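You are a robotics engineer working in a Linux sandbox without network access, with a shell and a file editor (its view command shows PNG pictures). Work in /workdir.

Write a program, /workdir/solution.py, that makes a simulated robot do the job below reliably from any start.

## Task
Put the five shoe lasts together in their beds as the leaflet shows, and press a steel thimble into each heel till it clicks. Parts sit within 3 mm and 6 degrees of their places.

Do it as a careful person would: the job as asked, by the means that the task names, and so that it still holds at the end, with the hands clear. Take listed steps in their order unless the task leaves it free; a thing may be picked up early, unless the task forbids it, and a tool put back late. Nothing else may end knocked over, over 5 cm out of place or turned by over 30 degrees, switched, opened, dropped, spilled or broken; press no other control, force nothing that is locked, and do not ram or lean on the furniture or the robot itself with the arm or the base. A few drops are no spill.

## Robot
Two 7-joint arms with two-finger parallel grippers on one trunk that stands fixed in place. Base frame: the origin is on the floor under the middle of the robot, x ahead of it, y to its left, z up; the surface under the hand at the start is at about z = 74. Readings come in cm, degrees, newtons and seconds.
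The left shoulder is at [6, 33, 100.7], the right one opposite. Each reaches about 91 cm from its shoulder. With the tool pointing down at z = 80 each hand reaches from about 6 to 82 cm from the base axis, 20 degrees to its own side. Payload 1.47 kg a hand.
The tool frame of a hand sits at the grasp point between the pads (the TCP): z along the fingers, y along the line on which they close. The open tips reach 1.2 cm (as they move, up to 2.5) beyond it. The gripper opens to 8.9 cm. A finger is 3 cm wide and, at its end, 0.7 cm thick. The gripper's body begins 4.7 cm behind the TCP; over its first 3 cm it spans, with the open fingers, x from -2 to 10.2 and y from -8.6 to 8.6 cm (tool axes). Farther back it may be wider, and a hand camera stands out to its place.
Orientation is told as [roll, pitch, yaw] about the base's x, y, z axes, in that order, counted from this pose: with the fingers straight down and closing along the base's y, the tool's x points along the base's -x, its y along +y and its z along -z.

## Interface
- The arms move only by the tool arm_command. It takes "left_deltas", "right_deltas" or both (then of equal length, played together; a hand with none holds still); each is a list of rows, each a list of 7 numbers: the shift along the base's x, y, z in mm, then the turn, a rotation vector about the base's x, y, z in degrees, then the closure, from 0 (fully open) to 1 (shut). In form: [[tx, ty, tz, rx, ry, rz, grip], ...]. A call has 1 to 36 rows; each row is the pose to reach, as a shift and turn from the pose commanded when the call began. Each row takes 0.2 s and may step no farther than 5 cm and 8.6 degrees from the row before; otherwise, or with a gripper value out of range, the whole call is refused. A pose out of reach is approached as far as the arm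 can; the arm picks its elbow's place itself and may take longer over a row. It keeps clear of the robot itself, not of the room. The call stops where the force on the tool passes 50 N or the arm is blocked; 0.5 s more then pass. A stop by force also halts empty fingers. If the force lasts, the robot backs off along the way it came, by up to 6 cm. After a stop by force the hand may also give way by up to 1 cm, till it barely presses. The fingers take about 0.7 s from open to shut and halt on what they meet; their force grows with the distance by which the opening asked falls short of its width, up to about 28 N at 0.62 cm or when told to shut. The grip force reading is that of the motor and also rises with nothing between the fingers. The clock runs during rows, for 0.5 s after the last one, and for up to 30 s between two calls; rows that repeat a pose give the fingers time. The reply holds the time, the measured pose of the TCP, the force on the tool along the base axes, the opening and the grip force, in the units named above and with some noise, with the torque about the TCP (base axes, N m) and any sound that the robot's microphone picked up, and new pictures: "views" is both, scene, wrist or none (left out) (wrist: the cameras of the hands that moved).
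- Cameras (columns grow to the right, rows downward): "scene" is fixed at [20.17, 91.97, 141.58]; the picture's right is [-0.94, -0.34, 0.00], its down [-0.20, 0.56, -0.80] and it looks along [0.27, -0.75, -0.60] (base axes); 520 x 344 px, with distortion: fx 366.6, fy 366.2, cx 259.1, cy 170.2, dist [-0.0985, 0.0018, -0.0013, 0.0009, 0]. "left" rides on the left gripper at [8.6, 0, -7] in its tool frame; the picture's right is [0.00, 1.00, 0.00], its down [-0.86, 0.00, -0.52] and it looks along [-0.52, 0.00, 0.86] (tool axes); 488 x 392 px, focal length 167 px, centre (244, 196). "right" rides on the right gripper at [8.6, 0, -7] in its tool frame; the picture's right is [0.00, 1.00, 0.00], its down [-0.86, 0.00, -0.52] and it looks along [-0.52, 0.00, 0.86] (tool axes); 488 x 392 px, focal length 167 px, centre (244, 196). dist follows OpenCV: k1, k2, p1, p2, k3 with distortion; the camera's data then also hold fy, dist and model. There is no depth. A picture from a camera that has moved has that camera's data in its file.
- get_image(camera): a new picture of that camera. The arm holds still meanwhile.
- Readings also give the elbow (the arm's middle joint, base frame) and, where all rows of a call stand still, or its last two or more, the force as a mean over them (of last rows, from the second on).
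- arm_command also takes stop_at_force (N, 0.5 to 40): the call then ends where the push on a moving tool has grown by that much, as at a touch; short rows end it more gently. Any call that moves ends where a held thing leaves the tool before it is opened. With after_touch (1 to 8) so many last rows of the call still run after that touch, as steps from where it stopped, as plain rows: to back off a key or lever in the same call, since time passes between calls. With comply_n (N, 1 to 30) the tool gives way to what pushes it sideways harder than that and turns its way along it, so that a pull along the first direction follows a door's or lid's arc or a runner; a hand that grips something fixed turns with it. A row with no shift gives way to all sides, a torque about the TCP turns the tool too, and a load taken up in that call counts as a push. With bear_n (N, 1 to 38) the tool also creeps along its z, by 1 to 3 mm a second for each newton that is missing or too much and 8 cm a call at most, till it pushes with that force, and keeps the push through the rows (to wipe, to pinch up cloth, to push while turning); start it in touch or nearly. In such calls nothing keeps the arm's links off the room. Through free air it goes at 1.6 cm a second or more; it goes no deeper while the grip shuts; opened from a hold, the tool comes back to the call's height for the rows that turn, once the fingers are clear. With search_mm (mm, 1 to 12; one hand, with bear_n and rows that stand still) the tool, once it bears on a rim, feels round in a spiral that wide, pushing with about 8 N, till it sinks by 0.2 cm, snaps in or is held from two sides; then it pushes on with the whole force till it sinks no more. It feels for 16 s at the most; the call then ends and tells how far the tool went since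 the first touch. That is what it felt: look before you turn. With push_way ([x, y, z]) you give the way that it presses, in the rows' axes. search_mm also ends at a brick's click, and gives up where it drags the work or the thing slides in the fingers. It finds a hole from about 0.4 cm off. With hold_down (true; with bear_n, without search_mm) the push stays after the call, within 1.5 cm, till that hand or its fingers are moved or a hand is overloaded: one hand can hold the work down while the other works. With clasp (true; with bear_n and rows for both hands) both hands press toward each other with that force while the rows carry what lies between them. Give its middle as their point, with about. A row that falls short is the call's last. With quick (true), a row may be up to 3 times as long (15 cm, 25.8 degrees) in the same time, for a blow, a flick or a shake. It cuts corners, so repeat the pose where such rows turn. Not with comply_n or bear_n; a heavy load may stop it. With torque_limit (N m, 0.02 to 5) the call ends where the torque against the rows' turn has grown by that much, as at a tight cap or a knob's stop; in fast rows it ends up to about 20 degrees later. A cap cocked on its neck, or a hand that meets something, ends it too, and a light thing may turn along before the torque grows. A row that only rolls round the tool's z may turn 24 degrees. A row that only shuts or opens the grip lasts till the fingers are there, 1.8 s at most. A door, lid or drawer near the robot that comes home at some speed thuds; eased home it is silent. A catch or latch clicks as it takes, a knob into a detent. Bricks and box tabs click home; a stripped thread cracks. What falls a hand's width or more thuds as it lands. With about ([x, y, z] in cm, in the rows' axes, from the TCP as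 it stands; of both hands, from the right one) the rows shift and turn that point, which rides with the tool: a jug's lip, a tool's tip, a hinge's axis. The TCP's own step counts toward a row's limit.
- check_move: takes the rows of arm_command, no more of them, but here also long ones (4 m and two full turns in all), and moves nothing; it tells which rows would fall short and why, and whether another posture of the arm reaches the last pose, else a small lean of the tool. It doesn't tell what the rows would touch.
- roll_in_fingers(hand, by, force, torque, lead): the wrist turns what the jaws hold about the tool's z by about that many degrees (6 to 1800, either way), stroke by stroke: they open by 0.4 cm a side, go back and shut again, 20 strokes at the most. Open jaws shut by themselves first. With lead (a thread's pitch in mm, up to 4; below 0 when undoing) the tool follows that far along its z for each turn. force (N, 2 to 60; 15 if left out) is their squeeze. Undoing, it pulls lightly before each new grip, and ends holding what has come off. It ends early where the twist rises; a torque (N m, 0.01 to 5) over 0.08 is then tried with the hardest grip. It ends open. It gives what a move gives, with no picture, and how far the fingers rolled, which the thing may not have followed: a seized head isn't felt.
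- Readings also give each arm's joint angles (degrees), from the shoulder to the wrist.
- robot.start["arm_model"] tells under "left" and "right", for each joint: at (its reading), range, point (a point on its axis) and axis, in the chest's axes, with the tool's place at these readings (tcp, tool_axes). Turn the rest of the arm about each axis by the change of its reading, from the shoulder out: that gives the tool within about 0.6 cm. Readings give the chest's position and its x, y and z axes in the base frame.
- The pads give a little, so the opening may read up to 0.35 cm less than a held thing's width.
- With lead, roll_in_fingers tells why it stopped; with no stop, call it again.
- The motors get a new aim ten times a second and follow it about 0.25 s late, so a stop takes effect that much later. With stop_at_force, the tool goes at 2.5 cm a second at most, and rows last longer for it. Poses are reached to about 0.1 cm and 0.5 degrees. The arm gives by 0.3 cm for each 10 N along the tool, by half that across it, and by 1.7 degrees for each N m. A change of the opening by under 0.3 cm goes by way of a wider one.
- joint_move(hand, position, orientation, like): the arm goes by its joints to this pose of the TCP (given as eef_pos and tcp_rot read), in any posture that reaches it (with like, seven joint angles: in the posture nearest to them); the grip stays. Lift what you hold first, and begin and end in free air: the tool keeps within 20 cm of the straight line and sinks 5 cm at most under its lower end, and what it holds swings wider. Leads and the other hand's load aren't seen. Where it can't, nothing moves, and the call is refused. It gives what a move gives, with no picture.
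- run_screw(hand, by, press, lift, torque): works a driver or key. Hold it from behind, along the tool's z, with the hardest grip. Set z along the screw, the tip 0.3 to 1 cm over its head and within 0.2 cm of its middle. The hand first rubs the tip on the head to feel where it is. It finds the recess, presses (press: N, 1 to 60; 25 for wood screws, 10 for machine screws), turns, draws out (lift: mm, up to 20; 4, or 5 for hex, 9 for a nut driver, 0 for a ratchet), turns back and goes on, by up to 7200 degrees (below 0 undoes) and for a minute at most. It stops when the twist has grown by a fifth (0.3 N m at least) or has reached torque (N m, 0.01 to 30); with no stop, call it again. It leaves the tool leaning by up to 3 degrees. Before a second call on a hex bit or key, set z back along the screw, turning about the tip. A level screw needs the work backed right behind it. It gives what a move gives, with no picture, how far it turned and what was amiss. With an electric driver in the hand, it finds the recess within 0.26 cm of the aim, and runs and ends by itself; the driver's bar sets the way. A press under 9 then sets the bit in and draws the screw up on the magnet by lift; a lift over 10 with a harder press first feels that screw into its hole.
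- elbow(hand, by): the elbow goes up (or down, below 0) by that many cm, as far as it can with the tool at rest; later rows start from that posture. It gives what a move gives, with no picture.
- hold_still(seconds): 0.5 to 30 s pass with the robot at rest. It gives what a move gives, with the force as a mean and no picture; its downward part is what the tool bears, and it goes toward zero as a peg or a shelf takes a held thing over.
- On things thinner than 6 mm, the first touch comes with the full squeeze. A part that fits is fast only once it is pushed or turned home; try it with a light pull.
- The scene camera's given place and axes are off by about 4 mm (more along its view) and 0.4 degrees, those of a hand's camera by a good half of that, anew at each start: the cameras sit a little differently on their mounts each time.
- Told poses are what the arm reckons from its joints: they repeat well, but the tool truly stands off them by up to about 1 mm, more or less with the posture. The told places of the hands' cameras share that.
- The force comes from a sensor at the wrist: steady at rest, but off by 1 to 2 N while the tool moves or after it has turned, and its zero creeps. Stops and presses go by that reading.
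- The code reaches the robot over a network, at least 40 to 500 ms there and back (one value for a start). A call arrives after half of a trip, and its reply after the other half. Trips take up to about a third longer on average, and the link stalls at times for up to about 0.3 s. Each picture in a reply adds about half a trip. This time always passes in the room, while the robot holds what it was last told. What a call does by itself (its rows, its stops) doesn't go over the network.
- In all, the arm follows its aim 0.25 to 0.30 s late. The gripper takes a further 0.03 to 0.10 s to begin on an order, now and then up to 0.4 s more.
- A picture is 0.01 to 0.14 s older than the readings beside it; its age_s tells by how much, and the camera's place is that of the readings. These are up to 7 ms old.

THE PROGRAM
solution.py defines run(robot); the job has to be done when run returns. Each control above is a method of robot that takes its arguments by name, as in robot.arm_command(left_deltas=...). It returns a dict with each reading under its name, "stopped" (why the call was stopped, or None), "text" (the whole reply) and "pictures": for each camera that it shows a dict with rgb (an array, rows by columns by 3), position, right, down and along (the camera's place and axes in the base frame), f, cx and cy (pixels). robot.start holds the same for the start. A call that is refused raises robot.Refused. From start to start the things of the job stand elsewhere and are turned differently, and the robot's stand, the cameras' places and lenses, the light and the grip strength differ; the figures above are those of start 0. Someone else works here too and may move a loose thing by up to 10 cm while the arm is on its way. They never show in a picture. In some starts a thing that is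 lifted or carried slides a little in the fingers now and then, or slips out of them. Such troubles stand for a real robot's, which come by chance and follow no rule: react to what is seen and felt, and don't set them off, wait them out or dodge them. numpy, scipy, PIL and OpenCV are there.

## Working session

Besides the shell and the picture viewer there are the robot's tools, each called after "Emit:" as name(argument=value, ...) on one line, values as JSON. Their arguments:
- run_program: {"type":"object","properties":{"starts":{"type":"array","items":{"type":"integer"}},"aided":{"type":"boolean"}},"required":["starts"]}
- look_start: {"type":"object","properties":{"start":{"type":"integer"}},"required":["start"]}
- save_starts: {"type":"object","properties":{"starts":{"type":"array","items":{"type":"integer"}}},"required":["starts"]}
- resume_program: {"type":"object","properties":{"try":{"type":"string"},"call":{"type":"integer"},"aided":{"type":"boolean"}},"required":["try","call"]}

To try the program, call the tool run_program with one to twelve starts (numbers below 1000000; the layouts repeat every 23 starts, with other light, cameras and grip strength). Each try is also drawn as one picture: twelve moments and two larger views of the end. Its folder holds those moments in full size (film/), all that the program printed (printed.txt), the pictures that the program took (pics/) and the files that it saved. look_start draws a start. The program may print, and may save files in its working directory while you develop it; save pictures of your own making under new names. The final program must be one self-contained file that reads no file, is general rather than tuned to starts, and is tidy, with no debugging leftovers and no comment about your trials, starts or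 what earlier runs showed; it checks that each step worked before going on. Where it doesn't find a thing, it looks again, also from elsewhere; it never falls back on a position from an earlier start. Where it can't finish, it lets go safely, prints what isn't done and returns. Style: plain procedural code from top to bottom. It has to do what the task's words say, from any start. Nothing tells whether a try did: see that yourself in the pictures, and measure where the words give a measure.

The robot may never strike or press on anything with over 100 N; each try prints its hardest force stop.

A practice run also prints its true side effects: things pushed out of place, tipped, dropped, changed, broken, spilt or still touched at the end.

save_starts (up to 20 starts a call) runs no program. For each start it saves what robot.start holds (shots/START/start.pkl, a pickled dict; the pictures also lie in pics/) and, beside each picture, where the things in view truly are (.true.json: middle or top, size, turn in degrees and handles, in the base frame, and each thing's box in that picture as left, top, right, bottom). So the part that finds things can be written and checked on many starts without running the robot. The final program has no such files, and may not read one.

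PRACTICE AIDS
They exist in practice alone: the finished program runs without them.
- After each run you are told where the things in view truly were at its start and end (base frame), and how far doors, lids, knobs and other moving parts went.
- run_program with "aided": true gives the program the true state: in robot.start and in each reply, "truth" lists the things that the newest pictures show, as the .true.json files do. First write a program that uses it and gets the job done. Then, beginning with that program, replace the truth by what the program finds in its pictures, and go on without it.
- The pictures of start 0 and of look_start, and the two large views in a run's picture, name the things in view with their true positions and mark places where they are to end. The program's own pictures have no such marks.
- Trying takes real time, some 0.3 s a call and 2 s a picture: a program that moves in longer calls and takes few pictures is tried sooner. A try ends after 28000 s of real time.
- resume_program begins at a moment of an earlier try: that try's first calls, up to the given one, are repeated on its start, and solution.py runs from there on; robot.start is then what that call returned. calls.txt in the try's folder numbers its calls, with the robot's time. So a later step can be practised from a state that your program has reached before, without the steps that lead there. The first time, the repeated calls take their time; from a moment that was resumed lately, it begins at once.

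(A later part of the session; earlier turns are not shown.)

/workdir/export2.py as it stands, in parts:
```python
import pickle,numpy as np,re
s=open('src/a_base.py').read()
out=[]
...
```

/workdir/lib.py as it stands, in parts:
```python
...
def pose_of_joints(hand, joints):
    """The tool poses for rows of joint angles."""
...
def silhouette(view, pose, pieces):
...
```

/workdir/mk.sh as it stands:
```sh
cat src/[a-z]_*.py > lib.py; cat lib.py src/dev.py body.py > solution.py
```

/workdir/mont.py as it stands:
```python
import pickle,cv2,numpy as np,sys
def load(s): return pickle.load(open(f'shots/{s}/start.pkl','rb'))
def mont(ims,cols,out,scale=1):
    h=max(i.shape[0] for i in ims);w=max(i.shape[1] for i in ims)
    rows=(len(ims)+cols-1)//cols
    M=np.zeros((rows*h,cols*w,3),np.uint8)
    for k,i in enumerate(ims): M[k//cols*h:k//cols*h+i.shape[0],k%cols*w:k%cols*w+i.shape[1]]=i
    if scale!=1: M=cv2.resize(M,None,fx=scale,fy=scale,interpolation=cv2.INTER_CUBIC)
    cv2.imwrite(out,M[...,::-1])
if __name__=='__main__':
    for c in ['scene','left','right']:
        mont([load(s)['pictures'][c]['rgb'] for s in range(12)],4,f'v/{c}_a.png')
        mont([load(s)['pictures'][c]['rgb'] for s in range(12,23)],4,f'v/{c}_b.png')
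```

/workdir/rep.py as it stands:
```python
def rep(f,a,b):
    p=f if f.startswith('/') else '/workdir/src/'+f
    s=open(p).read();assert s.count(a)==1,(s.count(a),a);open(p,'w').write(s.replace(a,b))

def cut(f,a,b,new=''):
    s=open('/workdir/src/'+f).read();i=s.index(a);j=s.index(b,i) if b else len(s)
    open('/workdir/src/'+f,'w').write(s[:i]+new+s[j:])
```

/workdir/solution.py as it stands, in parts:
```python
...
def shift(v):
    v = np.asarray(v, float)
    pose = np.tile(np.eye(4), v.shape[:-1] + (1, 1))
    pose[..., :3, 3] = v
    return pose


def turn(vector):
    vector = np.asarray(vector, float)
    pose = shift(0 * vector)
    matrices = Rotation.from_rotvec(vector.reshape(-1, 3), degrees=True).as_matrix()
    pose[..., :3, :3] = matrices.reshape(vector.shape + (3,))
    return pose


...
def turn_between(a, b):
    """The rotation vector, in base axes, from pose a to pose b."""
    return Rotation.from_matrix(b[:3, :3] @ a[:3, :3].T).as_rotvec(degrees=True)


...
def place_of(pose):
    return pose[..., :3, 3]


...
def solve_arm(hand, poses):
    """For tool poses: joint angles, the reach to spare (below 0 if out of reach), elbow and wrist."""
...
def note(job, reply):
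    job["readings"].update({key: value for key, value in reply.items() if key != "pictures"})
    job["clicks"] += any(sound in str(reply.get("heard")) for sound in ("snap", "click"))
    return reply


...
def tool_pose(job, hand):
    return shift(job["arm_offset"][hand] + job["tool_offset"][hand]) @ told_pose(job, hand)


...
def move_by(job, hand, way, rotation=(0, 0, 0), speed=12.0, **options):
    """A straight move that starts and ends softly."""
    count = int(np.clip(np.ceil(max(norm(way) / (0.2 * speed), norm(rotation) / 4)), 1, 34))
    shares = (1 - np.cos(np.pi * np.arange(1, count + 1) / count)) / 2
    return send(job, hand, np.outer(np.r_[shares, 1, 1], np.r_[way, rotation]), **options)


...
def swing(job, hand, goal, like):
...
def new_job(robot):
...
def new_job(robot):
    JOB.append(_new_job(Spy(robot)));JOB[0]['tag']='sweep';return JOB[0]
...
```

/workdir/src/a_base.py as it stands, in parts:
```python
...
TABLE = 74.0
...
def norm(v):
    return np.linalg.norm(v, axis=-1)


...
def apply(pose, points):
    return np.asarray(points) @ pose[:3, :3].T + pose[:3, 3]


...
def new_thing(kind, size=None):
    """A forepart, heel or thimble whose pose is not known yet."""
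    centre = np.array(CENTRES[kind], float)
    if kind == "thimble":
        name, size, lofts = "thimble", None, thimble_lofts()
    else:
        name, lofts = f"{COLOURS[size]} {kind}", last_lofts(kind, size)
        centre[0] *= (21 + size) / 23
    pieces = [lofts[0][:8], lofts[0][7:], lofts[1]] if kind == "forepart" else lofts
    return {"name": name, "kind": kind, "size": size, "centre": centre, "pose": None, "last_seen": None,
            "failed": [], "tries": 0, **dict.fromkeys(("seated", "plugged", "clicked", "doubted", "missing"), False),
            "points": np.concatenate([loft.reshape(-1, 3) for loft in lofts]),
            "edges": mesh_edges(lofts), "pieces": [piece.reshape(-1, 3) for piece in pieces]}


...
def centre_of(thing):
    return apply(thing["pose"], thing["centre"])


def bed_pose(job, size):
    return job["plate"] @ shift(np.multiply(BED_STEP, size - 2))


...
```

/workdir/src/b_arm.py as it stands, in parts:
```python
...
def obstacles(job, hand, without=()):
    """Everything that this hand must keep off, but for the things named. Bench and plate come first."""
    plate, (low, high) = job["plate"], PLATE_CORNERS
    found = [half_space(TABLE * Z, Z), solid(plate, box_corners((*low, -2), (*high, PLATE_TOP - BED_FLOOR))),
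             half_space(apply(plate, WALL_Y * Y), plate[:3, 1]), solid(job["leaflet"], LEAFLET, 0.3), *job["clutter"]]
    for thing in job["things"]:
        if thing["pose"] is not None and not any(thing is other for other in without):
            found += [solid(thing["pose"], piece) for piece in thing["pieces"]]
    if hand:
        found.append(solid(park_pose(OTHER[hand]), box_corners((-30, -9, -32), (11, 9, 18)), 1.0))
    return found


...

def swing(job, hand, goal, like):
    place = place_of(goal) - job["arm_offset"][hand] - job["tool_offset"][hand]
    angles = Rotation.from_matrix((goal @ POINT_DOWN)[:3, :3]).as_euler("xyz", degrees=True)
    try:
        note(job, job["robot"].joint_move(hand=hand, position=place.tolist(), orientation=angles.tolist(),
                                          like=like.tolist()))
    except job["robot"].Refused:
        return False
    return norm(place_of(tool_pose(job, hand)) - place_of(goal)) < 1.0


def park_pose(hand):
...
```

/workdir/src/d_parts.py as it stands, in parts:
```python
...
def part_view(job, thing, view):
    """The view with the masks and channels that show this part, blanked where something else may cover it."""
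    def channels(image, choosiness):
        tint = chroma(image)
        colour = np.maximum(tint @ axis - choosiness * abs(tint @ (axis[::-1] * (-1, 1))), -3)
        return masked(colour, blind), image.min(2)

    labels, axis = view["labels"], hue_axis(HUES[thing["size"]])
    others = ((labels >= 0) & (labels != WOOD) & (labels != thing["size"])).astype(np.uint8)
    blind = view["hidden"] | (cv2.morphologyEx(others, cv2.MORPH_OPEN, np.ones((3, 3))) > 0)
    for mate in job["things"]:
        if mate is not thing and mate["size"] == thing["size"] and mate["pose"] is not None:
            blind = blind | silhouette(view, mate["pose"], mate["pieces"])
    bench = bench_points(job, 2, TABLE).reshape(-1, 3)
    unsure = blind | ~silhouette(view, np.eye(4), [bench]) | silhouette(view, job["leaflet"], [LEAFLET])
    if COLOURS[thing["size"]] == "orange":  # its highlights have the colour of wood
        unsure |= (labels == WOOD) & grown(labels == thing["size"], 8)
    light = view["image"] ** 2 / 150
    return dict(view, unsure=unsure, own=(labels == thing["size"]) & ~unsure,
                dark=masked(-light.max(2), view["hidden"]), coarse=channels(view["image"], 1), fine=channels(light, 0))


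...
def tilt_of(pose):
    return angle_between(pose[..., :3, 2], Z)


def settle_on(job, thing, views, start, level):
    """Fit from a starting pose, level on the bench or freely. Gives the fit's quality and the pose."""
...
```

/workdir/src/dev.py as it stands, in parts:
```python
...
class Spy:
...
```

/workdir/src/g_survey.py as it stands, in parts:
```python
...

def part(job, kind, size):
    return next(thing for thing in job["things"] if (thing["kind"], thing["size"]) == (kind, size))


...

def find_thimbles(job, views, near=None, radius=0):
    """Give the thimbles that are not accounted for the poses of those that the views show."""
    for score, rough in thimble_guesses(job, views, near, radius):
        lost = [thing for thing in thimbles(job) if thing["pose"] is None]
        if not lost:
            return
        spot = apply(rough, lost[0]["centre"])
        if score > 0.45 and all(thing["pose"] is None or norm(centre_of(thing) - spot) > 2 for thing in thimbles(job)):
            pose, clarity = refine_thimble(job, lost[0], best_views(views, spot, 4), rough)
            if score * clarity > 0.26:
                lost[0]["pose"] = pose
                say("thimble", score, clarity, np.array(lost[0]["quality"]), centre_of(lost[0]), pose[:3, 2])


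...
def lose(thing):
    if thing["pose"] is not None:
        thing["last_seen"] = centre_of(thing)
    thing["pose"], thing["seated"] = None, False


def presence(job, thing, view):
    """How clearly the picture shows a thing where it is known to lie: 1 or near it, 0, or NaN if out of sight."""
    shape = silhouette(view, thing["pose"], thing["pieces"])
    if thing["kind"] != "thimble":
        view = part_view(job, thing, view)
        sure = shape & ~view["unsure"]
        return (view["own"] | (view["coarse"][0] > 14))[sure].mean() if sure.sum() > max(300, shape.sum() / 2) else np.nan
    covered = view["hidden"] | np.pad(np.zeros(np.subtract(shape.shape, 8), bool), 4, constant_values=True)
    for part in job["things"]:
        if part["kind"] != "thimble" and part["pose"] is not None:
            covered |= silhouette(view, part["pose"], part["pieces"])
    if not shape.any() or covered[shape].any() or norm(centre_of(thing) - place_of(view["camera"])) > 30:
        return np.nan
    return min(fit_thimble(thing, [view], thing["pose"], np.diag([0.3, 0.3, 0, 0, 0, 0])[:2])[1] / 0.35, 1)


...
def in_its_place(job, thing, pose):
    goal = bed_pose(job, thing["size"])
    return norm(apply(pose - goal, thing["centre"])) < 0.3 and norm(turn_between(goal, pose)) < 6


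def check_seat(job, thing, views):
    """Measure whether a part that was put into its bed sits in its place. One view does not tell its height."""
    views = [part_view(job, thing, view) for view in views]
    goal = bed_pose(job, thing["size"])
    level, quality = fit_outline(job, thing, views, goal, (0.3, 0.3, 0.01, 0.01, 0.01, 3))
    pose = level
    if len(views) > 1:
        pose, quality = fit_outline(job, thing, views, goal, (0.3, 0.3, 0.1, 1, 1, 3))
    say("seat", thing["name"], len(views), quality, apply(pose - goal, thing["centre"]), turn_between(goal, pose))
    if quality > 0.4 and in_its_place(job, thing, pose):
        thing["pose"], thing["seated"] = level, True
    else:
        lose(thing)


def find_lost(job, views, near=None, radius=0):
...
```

View /workdir/v/a.png

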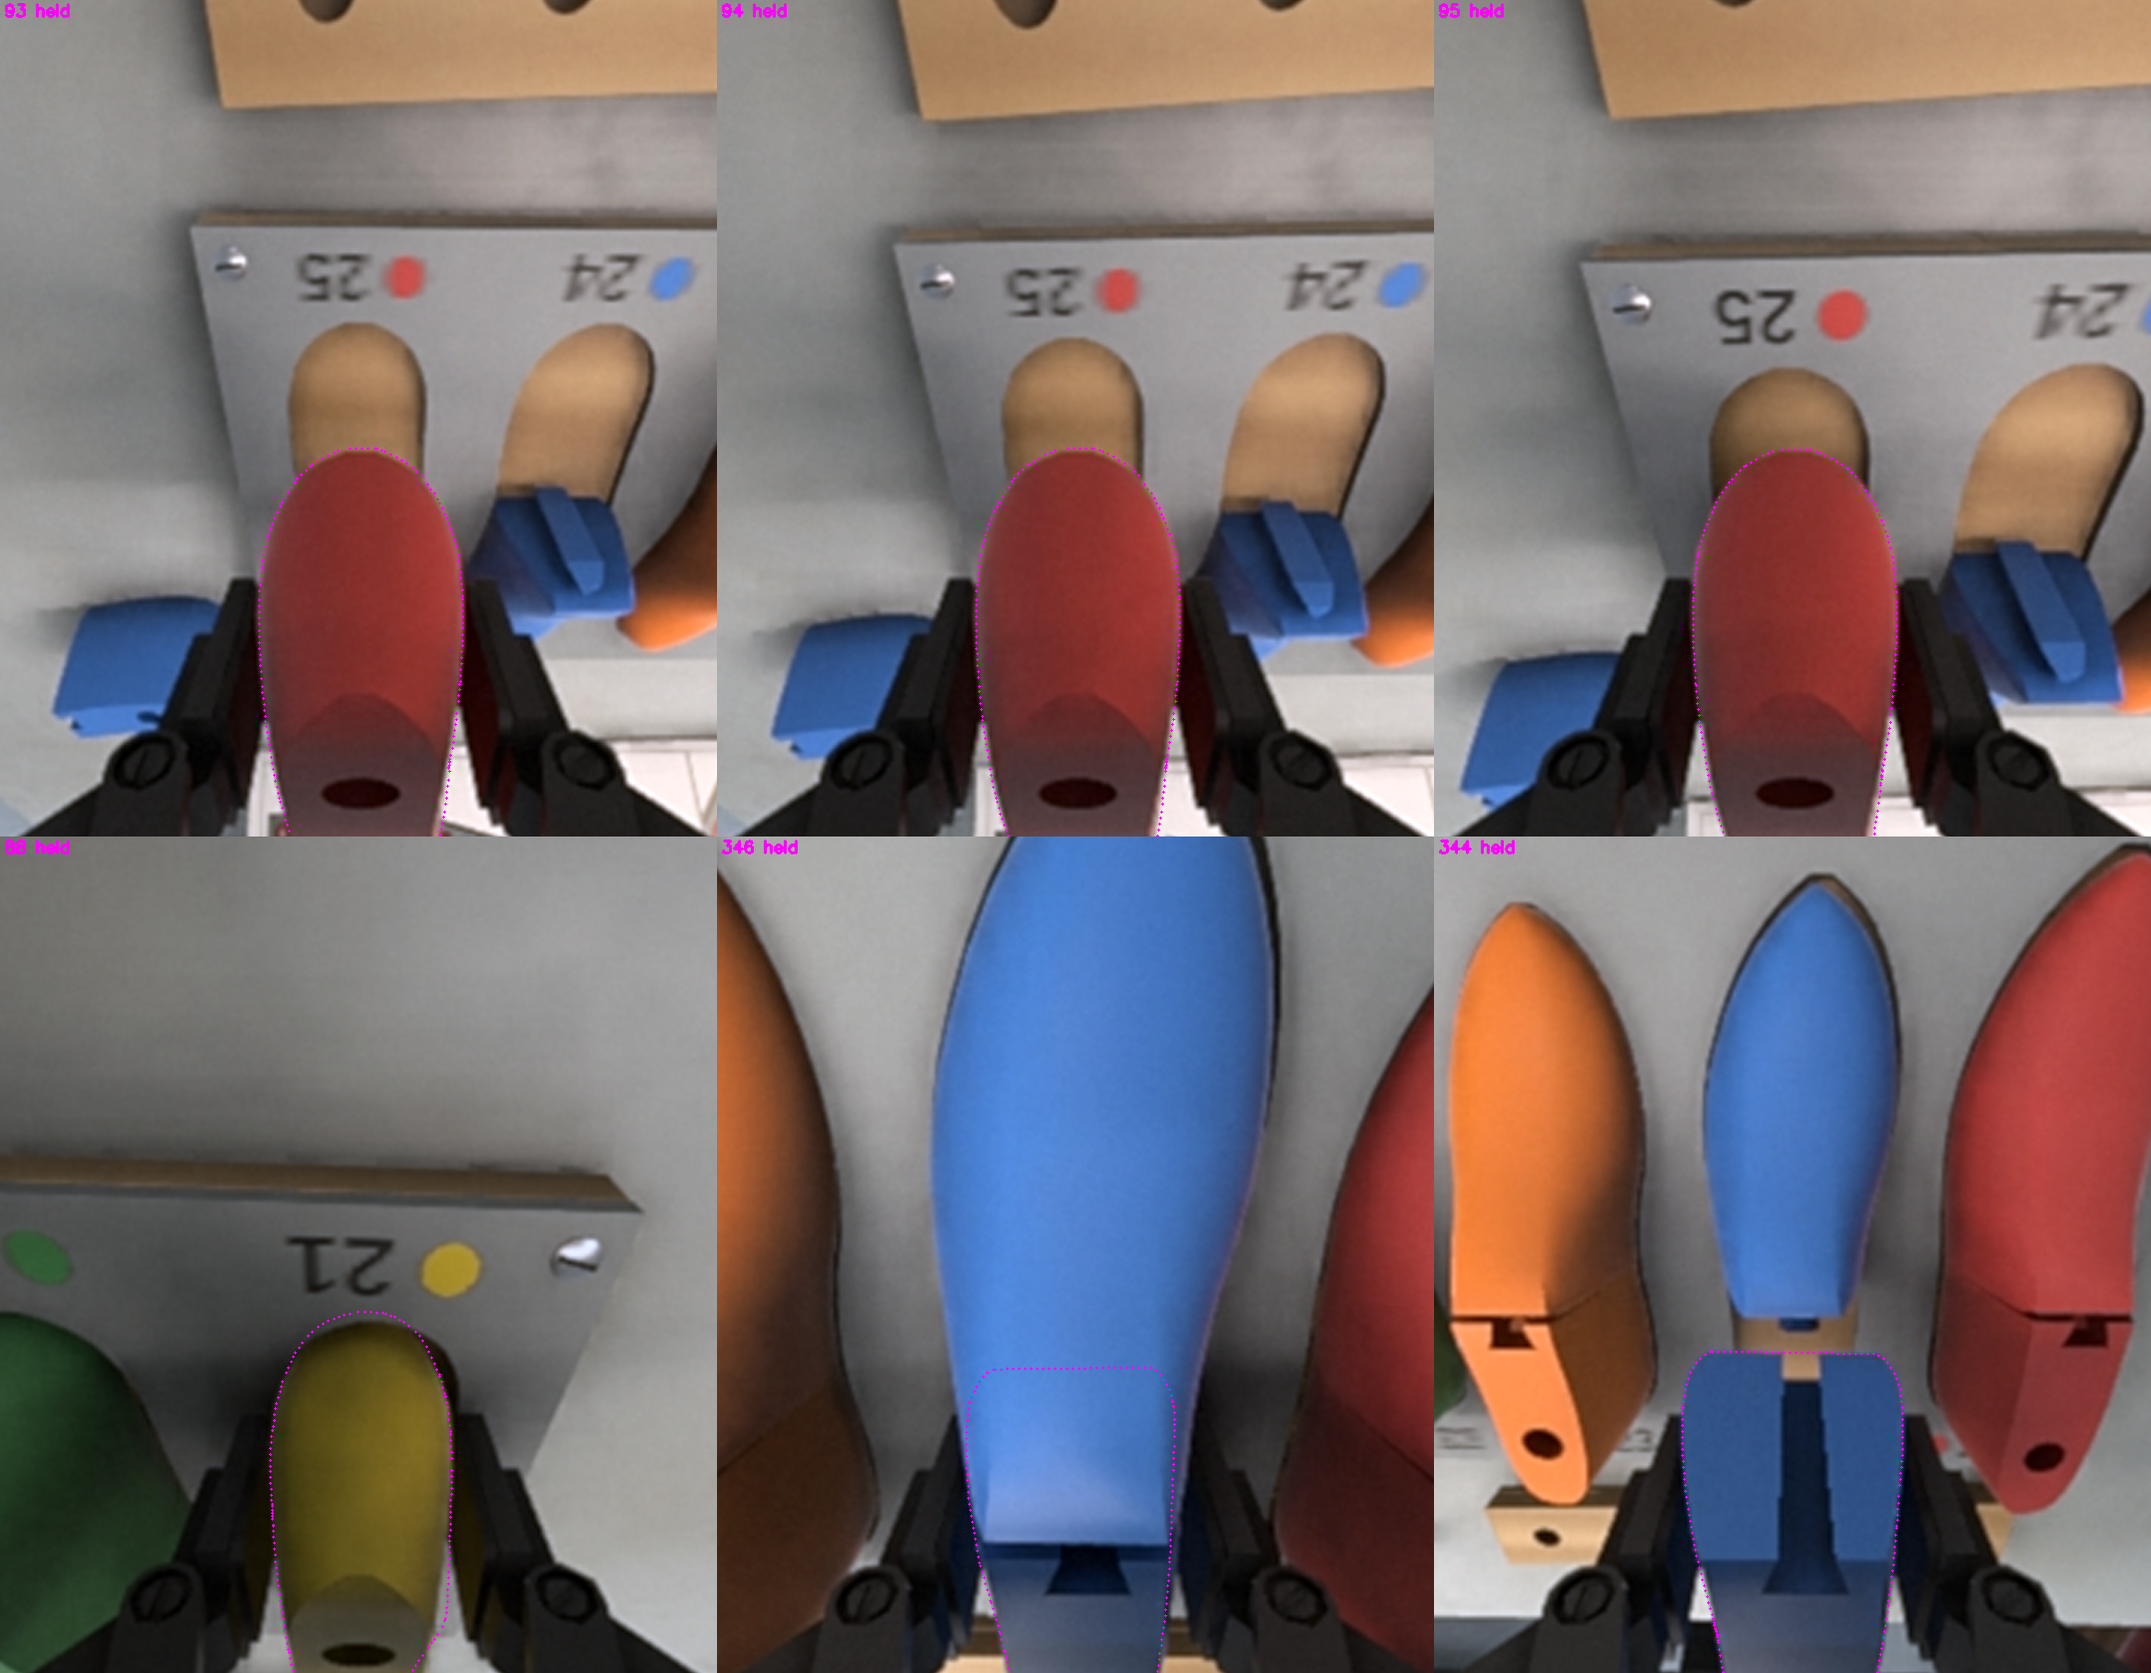

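```bash
cd /workdir && cat > body_x.py <<'EOF'
def run(robot):
    job=new_job(Spy(robot));hand='right';job['closure'][hand]=1.0
    note(job,robot.hold_still(seconds=0.5))
    here=tool_pose(job,hand);print(here,job['readings']['right_joint angles'],solve_arm(hand,here)[0],job['readings']['left_eef_pos'],job['readings']['left_joint angles'])
    th=shift((55.2,15.05,77.1))
    goal=shift((52.05,-13.5,74.6+7))@turn(105.2*Z)@np.linalg.inv(th)@here
    print(goal,solve_arm(hand,goal))
    for up in (0,3,4,4,5):
        if up: move_by(job,hand,up*Z);goal=shift(up*Z)@goal
        h=tool_pose(job,hand)
        print(robot.check_move(right_deltas=[[*map(float,(place_of(goal)-place_of(h))*10),*map(float,turn_between(h,goal)),1.0]])['text'])
        ok=swing(job,hand,goal,solve_arm(hand,goal)[0]);print(up,ok,job['readings']['right_joint angles'])
        if ok: break
EOF
cat src/[a-z]_*.py src/dev.py body_x.py > solution.py
```

```text
(no output)
```

Emit:
resume_program(try="019_start5", call=389, aided=true)

```text
start 5: the program ran to its end; ended at 754 s after 15 calls; force stops 0; side effects: last thimble24 is still touched; picture: runs/021_start5/film.png
truly, at the start (base frame, cm): yellow last forepart middle [76.7, 47.5, 76.7], turned -52.0 degrees; yellow last heel middle [53.6, -13.7, 76.8], turned -149.0 degrees; green last forepart middle [54.9, 27.7, 76.7], turned -132.0 degrees; green last heel middle [89.3, -17.1, 76.8], turned -115.0 degrees; orange last forepart middle [53.5, 51.5, 76.7], turned 172.0 degrees; orange last heel middle [83.5, -3.8, 76.8], turned 118.0 degrees; blue last forepart middle [77.3, 34.3, 76.7], turned -46.0 degrees; blue last heel middle [66.1, -18.0, 76.8], turned -21.0 degrees; red last forepart middle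 [53.1, 39.7, 76.7], turned -105.0 degrees; red last heel middle [71.2, -31.0, 76.8], turned -125.0 degrees; steel thimble middle [83.4, 15.1, 75.4], turned 56.0 degrees; steel thimble middle [63.0, 33.6, 75.4], turned 173.0 degrees; steel thimble middle [46.8, 0.5, 75.4], turned -108.0 degrees; steel thimble middle [56.6, 14.6, 74.7], turned 78.0 degrees; steel thimble middle [47.0, 20.2, 75.4], turned -3.0 degrees; thimble block middle [52.5, 8.0, 74.8], turned -90.0 degrees
truly, at the end (base frame, cm): yellow last forepart middle [71.0, 22.8, 77.9], turned -89.0 degrees; yellow last heel middle [64.2, 22.8, 78.0], turned -89.0 degrees; green last forepart middle [71.4, 15.4, 77.9], turned -89.0 degrees; green last heel middle [64.3, 15.5, 78.0], turned -89.0 degrees; orange last forepart middle [71.8, 8.0, 77.9], turned -90.0 degrees; orange last heel middle [64.4, 8.1, 78.0], turned -90.0 degrees; blue last forepart middle [72.3, 0.6, 77.9], turned -90.0 degrees; blue last heel middle [64.6, 0.6, 78.0], turned -90.0 degrees; red last forepart middle [72.7, -6.8, 77.9], turned -89.0 degrees; red last heel middle [64.6, -6.8, 78.0], turned -89.0 degrees; steel thimble middle [63.8, 8.0, 79.7], turned -54.0 degrees; steel thimble middle [63.8, 22.7, 79.7], turned -26.0 degrees; steel thimble middle [46.8, 0.5, 75.4], turned -108.0 degrees; steel thimble middle [56.6, 14.6, 93.1], turned 89.0 degrees; steel thimble middle [63.8, 15.4, 79.7], turned -12.0 degrees; thimble block middle [52.5, 8.0, 74.8], turned -90.0 degrees
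[[ 0.71 -0.06  0.71 55.9 ]
 [-0.05 -1.   -0.04 14.69]
 [ 0.71 -0.01 -0.71 79.48]
 [ 0.    0.    0.    1.  ]] [50.9, 44.2, -0.3, 91.7, -71.2, 36.8, 111.5] [ 50.59  44.23   0.    91.64 -71.44  36.89 111.51] [35.08, 32.94, 114.71] [-0.1, -33.4, 0.1, 117.3, 0.0, 96.2, 0.0]
[[ -0.14   0.98  -0.15  52.21]
 [  0.69   0.21   0.69 -12.73]
 [  0.71  -0.01  -0.71  83.98]
 [  0.     0.     0.     1.  ]] (array([   7.19,   21.84,    0.  ,  117.54,   54.24,   60.23, -131.16]), array(20.21), array([ 21.65, -31.02, 125.95]), array([ 49.6, -27.5, 105. ]))
every row is in reach
REFUSED joint_move it found no way there; nothing moved
0 False [50.9, 44.2, -0.3, 91.7, -71.2, 36.8, 111.5]
every row is in reach
REFUSED joint_move it found no way there; nothing moved
3 False [50.2, 40.9, 0.7, 92.5, -68.9, 38.1, 108.0]
every row is in reach
REFUSED joint_move it found no way there; nothing moved
4 False [49.4, 36.5, 2.1, 93.3, -65.6, 40.3, 103.3]
every row is in reach
REFUSED joint_move it found no way there; nothing moved
4 False [48.8, 32.9, 3.4, 93.1, -62.2, 42.7, 98.5]
every row is in reach
REFUSED joint_move it found no way there; nothing moved
5 False [48.0, 29.0, 5.0, 91.6, -58.0, 46.2, 92.5]
```

```bash
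cd /workdir && cat > t11.py <<'EOF'
from off import *
a=[50.9, 44.2, -0.3, 91.7, -71.2, 36.8, 111.5];b=[7.19,21.84,0.,117.54,54.24,60.23,-131.16]
P=pose_of_joints('right',np.linspace(a,b,11))
for p in P: print(p[:3,3],p[:3,2],p[:3,0])
EOF
python t11.py; grep -l REFUSED runs/*/printed.txt; grep -h REFUSED runs/*/printed.txt | sort | uniq -c
```

```text
[55.82 14.72 79.47] [ 0.71 -0.04 -0.71] [ 0.71 -0.05  0.71]
[57.39  8.75 78.86] [ 0.6  -0.16 -0.79] [0.8  0.14 0.58]
[57.8   3.19 78.19] [ 0.46 -0.24 -0.86] [0.88 0.29 0.39]
[57.25 -1.67 77.58] [ 0.29 -0.26 -0.92] [0.89 0.42 0.16]
[56.   -5.63 77.18] [ 0.12 -0.23 -0.97] [ 0.83  0.55 -0.03]
[54.4  -8.57 77.08] [-0.03 -0.15 -0.99] [ 0.71  0.69 -0.13]
[ 52.8  -10.51  77.4 ] [-0.16 -0.01 -0.99] [ 0.55  0.83 -0.1 ]
[ 51.56 -11.6   78.22] [-0.24  0.15 -0.96] [0.39 0.92 0.05]
[ 50.94 -12.1   79.59] [-0.27  0.34 -0.9 ] [0.23 0.93 0.28]
[ 51.14 -12.34  81.52] [-0.24  0.53 -0.82] [0.06 0.85 0.53]
[ 52.21 -12.73  83.98] [-0.15  0.69 -0.71] [-0.14  0.69  0.71]
runs/019_start0/printed.txt
runs/019_start5/printed.txt
runs/021_start5/printed.txt
      9 REFUSED joint_move it found no way there; nothing moved
```

```bash
cd /workdir && grep -B6 -A4 REFUSED runs/019_start0/printed.txt | cut -c1-200; cat > body_x.py <<'EOF'
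def run(robot):
    job=new_job(Spy(robot));hand='right';job['closure'][hand]=1.0
    note(job,robot.hold_still(seconds=0.5))
    move_by(job,hand,10*Z)
    here=tool_pose(job,hand)
    th=shift((55.2,15.05,77.1))
    goal=shift((52.05,-13.5,74.6+7))@turn(105.2*Z)@np.linalg.inv(th)@here
    a=np.array(job['readings']['right_joint angles']);b=solve_arm(hand,goal)[0]
    for s in (.2,.4,.6,.8,.9,1,0,.8,0,.6,0):
        q=a+(b-a)*s
        ok=swing(job,hand,pose_of_joints(hand,q),q);print(s,ok,q,job['readings']['right_joint angles'])
EOF
cat src/[a-z]_*.py src/dev.py body_x.py > solution.py
```

```text
hold 0.61 [0.01 0.   0.01] [-0.  0. -0.] 1.56
   [931] shot 365 held thimble est-true [ 0.03 -0.08  0.07] yaw -149.2/108 tilt 0.2/1 [53.8, 3.0, 81.0]
lead [0. 0. 0.] [ 0.    0.04 -1.13] -1.13
  [937] heard snap
press 8 [ 0.03 -0.02  0.39] [-2.4, 0.8, 8.1]
plan thimble {'cost': 37.87, 'hand': 'right', 'opening': 3.6, 'width': 1.6, 'square': 'True', 'direct': 'True'} [ 0.61  0.03 -0.79] [-0.79 -0.04 -0.62]
REFUSED joint_move it found no way there; nothing moved
ends [0.63 0.48]
check thimble 0.63 [0.04 0.16 0.  ]
   [944] shot 366 hover thimble est-true [0.01 0.03 0.01] yaw -174.7/-174 tilt 85.4/85 [38.8, -1.5, 74.7]
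gap 1.56 1.56
```

Emit:
resume_program(try="019_start5", call=389, aided=true)

```text
start 5: the program ran to its end; ended at 765 s after 13 calls; force stops 0; side effects: last thimble24 is still touched; picture: runs/022_start5/film.png
truly, at the start (base frame, cm): yellow last forepart middle [76.7, 47.5, 76.7], turned -52.0 degrees; yellow last heel middle [53.6, -13.7, 76.8], turned -149.0 degrees; green last forepart middle [54.9, 27.7, 76.7], turned -132.0 degrees; green last heel middle [89.3, -17.1, 76.8], turned -115.0 degrees; orange last forepart middle [53.5, 51.5, 76.7], turned 172.0 degrees; orange last heel middle [83.5, -3.8, 76.8], turned 118.0 degrees; blue last forepart middle [77.3, 34.3, 76.7], turned -46.0 degrees; blue last heel middle [66.1, -18.0, 76.8], turned -21.0 degrees; red last forepart middle [53.1, 39.7, 76.7], turned -105.0 degrees; red last heel middle [71.2, -31.0, 76.8], turned -125.0 degrees; steel thimble middle [83.4, 15.1, 75.4], turned 56.0 degrees; steel thimble middle [63.0, 33.6, 75.4], turned 173.0 degrees; steel thimble middle [46.8, 0.5, 75.4], turned -108.0 degrees; steel thimble middle [56.6, 14.6, 74.7], turned 78.0 degrees; steel thimble middle [47.0, 20.2, 75.4], turned -3.0 degrees; thimble block middle [52.5, 8.0, 74.8], turned -90.0 degrees
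truly, at the end (base frame, cm): yellow last forepart middle [71.0, 22.8, 77.9], turned -89.0 degrees; yellow last heel middle [64.2, 22.8, 78.0], turned -89.0 degrees; green last forepart middle [71.4, 15.4, 77.9], turned -89.0 degrees; green last heel middle [64.3, 15.5, 78.0], turned -89.0 degrees; orange last forepart middle [71.8, 8.0, 77.9], turned -90.0 degrees; orange last heel middle [64.4, 8.1, 78.0], turned -90.0 degrees; blue last forepart middle [72.3, 0.6, 77.9], turned -90.0 degrees; blue last heel middle [64.6, 0.6, 78.0], turned -90.0 degrees; red last forepart middle [72.7, -6.8, 77.9], turned -89.0 degrees; red last heel middle [64.6, -6.8, 78.0], turned -89.0 degrees; steel thimble middle [63.8, 8.0, 79.7], turned -54.0 degrees; steel thimble middle [63.8, 22.7, 79.7], turned -26.0 degrees; steel thimble middle [46.8, 0.5, 75.4], turned -108.0 degrees; steel thimble middle [56.6, 14.6, 87.2], turned 89.0 degrees; steel thimble middle [63.8, 15.4, 79.7], turned -12.0 degrees; thimble block middle [52.5, 8.0, 74.8], turned -90.0 degrees
0.2 True [ 40.33  29.37   2.48  97.53 -40.62  47.47  55.64] [40.2, 29.4, 2.7, 97.5, -40.7, 47.6, 55.6]
0.4 True [ 31.75  24.93   1.86 101.87 -18.25  52.83  11.59] [31.4, 24.9, 2.2, 101.7, -17.9, 53.1, 11.1]
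0.6 True [ 23.18  20.5    1.24 106.2    4.13  58.2  -32.47] [23.0, 20.5, 1.4, 106.1, 4.2, 58.4, -32.5]
0.8 True [ 14.6   16.06   0.62 110.54  26.51  63.57 -76.53] [12.7, 15.9, 2.7, 110.8, 26.0, 63.2, -76.3]
0.9 True [ 10.31  13.85   0.31 112.7   37.69  66.25 -98.56] [10.7, 13.9, -0.1, 112.6, 37.7, 66.5, -98.5]
1 True [   6.03   11.63    0.    114.87   48.88   68.94 -120.59] [5.4, 11.8, 0.6, 114.8, 48.9, 69.1, -120.7]
REFUSED joint_move it found no way there; nothing moved
0 False [ 48.9  33.8   3.1  93.2 -63.   42.1  99.7] [5.4, 11.8, 0.6, 114.8, 48.9, 69.1, -120.7]
0.8 True [ 14.6   16.06   0.62 110.54  26.51  63.57 -76.53] [15.5, 15.9, -0.3, 110.6, 26.6, 63.6, -76.5]
REFUSED joint_move it found no way there; nothing moved
0 False [ 48.9  33.8   3.1  93.2 -63.   42.1  99.7] [15.5, 15.9, -0.3, 110.6, 26.6, 63.6, -76.5]
0.6 True [ 23.18  20.5    1.24 106.2    4.13  58.2  -32.47] [23.4, 20.3, 1.0, 106.5, 4.2, 57.9, -32.5]
0 True [ 48.9  33.8   3.1  93.2 -63.   42.1  99.7] [49.3, 33.7, 2.6, 93.3, -62.7, 41.8, 99.4]
```

```bash
cd /workdir && cp -r src src_v2 && cat > e1.py <<'EOF'
from rep import *
# swing halving
rep('b_arm.py','''def swing(job, hand, goal, like):
''','''def swing(job, hand, goal, like, halvings=2):
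    """One move by the joints, to the goal in the posture given. Where it is refused, it is made in halves."""
''')
rep('b_arm.py','''    except job["robot"].Refused:
        return False
''','''    except job["robot"].Refused:
        middle = (like + job["readings"][f"{hand}_joint angles"]) / 2
        return (halvings > 0 and swing(job, hand, pose_of_joints(hand, middle), middle, halvings - 1)
                and swing(job, hand, goal, like, halvings - 1))
''')
rep('b_arm.py','''        if thing["pose"] is not None and not any(thing is other for other in without):
''','''        sunk = thing["kind"] == "thimble" and thing["seated"]
        if thing["pose"] is not None and not sunk and not any(thing is other for other in without):
''')
# last pose
rep('a_base.py','"pose": None, "last_seen": None,','"pose": None, "last_pose": None,')
rep('a_base.py','''def bed_pose(job, size):''','''def latest_pose(thing):
    return thing["last_pose"] if thing["pose"] is None else thing["pose"]


def part(job, kind, size):
    return next(thing for thing in job["things"] if (thing["kind"], thing["size"]) == (kind, size))


def other_half(job, thing):
    return part(job, "heel" if thing["kind"] == "forepart" else "forepart", thing["size"])


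def joined(job, thing):
    """Whether the thing is a half of a last that hangs on the other half by the dovetail."""
    if thing["kind"] == "thimble" or other_half(job, thing)["pose"] is None:
        return False
    relative = np.linalg.inv(other_half(job, thing)["pose"]) @ thing["pose"]
    return (abs(place_of(relative)) < (0.8, 0.8, 5)).all() and norm(turn_between(np.eye(4), relative)) < 15


def thimbles(job):
    return [thing for thing in job["things"] if thing["kind"] == "thimble"]


def bed_pose(job, size):''')
cut('g_survey.py','def part(job, kind, size):','def find_thimbles')
rep('g_survey.py','''    if thing["pose"] is not None:
        thing["last_seen"] = centre_of(thing)
    thing["pose"], thing["seated"] = None, False
''','''    thing.update(last_pose=latest_pose(thing), pose=None, seated=False)
''')
rep('d_parts.py','''    for mate in job["things"]:
        if mate is not thing and mate["size"] == thing["size"] and mate["pose"] is not None:
            blind = blind | silhouette(view, mate["pose"], mate["pieces"])
''','''    mate = other_half(job, thing)
    if latest_pose(mate) is not None:
        blind = blind | silhouette(view, latest_pose(mate), mate["pieces"])
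''')
rep('d_parts.py','''    if thing["pose"] is not None:
        level = tilt_of(thing["pose"]) < 1 and abs(place_of(thing["pose"])[2] - TABLE) < 0.3
        fits.append(settle_on(job, thing, views, thing["pose"], level))
''','''    if thing["last_pose"] is not None:
        level = tilt_of(thing["last_pose"]) < 1 and abs(place_of(thing["last_pose"])[2] - TABLE) < 0.3
        fits.append(settle_on(job, thing, views, thing["last_pose"], level))
        fits.append(settle_on(job, thing, views, bed_pose(job, thing["size"]), False))
''')
rep('g_survey.py','''    return norm(apply(pose - goal, thing["centre"])) < 0.3 and norm(turn_between(goal, pose)) < 6
''','''    off = np.maximum(apply(pose - goal, thing["centre"]), (-np.inf, -np.inf, 0))  # it cannot lie under the bed
    return norm(off) < 0.3 and norm(turn_between(goal, pose)) < 6
''')
rep('g_survey.py','''        thing["pose"], thing["seated"] = level, True
    else:
        lose(thing)
''','''        thing["pose"], thing["seated"] = level, True
    else:
        thing["pose"] = pose
        lose(thing)
''')
rep('g_survey.py','''    for part in job["things"]:
        if part["kind"] != "thimble" and part["pose"] is not None:
            covered |= silhouette(view, part["pose"], part["pieces"])
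''','''    for other in job["things"]:
        if other["kind"] != "thimble" and other["pose"] is not None:
            covered |= silhouette(view, other["pose"], other["pieces"])
''')
EOF
python e1.py; grep -n "last_seen" src/*.py; grep -h "^thimble [0-9]" runs/*/printed.txt | awk '{print $2*$3, $0}' | sort -n | head -30 | cut -c1-120
```

```text
src/g_survey.py:211:    if thing["pose"] is None and thing["last_seen"] is not None:
src/g_survey.py:212:        look_again(job, thing["last_seen"])
src/g_survey.py:216:    for spot in sorted(spots, key=lambda spot: 0 if thing["last_seen"] is None else norm(spot - thing["last_seen"])):
0.262098 thimble 0.6095291 0.43 [0.43 0.42] [ 72.85 -10.73  76.42] [ 0.99 -0.08  0.08]
0.288546 thimble 0.7213651 0.4 [0.4  0.34] [ 70.34 -10.69  76.42] [1.   0.04 0.08]
0.46222 thimble 0.8559633 0.54 [0.47 0.54] [56.61 14.69 74.72] [ 0.97 -0.22  0.08]
0.466749 thimble 0.993083 0.47 [0.37 0.47] [38.69 -1.6  74.72] [-0.99 -0.06  0.08]
0.473763 thimble 0.86138725 0.55 [0.47 0.55] [56.65 14.69 74.72] [ 0.97 -0.22  0.08]
0.481129 thimble 1.0236785 0.47 [0.36 0.47] [38.66 -1.58 74.72] [-1.   -0.05  0.08]
0.627909 thimble 0.9811082 0.64 [0.64 0.53] [40.18 26.29 75.5 ] [0. 0. 1.]
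0.655601 thimble 1.0243766 0.64 [0.64 0.53] [40.16 26.28 75.5 ] [0. 0. 1.]
0.674121 thimble 1.0533133 0.64 [0.64 0.49] [39.22 32.22 75.5 ] [0. 0. 1.]
0.684408 thimble 1.0693877 0.64 [0.64 0.49] [39.22 32.23 75.5 ] [0. 0. 1.]
0.709555 thimble 1.1632047 0.61 [0.61 0.52] [83.38 15.16 75.5 ] [0. 0. 1.]
0.709899 thimble 1.1831642 0.6 [0.6  0.51] [83.39 15.16 75.5 ] [0. 0. 1.]
0.717569 thimble 1.1763433 0.61 [0.61 0.54] [37.33 -6.09 75.5 ] [0. 0. 1.]
0.71825 thimble 1.1774588 0.61 [0.61 0.52] [37.31 -6.13 75.5 ] [0. 0. 1.]
0.774954 thimble 1.1396384 0.68 [0.68 0.55] [46.79  0.52 75.5 ] [0. 0. 1.]
0.783667 thimble 1.1524519 0.68 [0.68 0.56] [62.97 33.63 75.5 ] [0. 0. 1.]
0.811189 thimble 1.175636 0.69 [0.69 0.58] [62.93 33.65 75.5 ] [0. 0. 1.]
0.841217 thimble 1.1367792 0.74 [0.74 0.57] [46.91 20.27 75.5 ] [0. 0. 1.]
0.850941 thimble 1.1499203 0.74 [0.74 0.56] [46.93 20.28 75.5 ] [0. 0. 1.]
0.851902 thimble 1.2346401 0.69 [0.69 0.55] [46.79  0.54 75.5 ] [0. 0. 1.]
0.923469 thimble 1.2650256 0.73 [0.73 0.5 ] [42.12 15.89 75.5 ] [0. 0. 1.]
0.958964 thimble 1.3136489 0.73 [0.73 0.51] [42.1  15.89 75.5 ] [0. 0. 1.]
```

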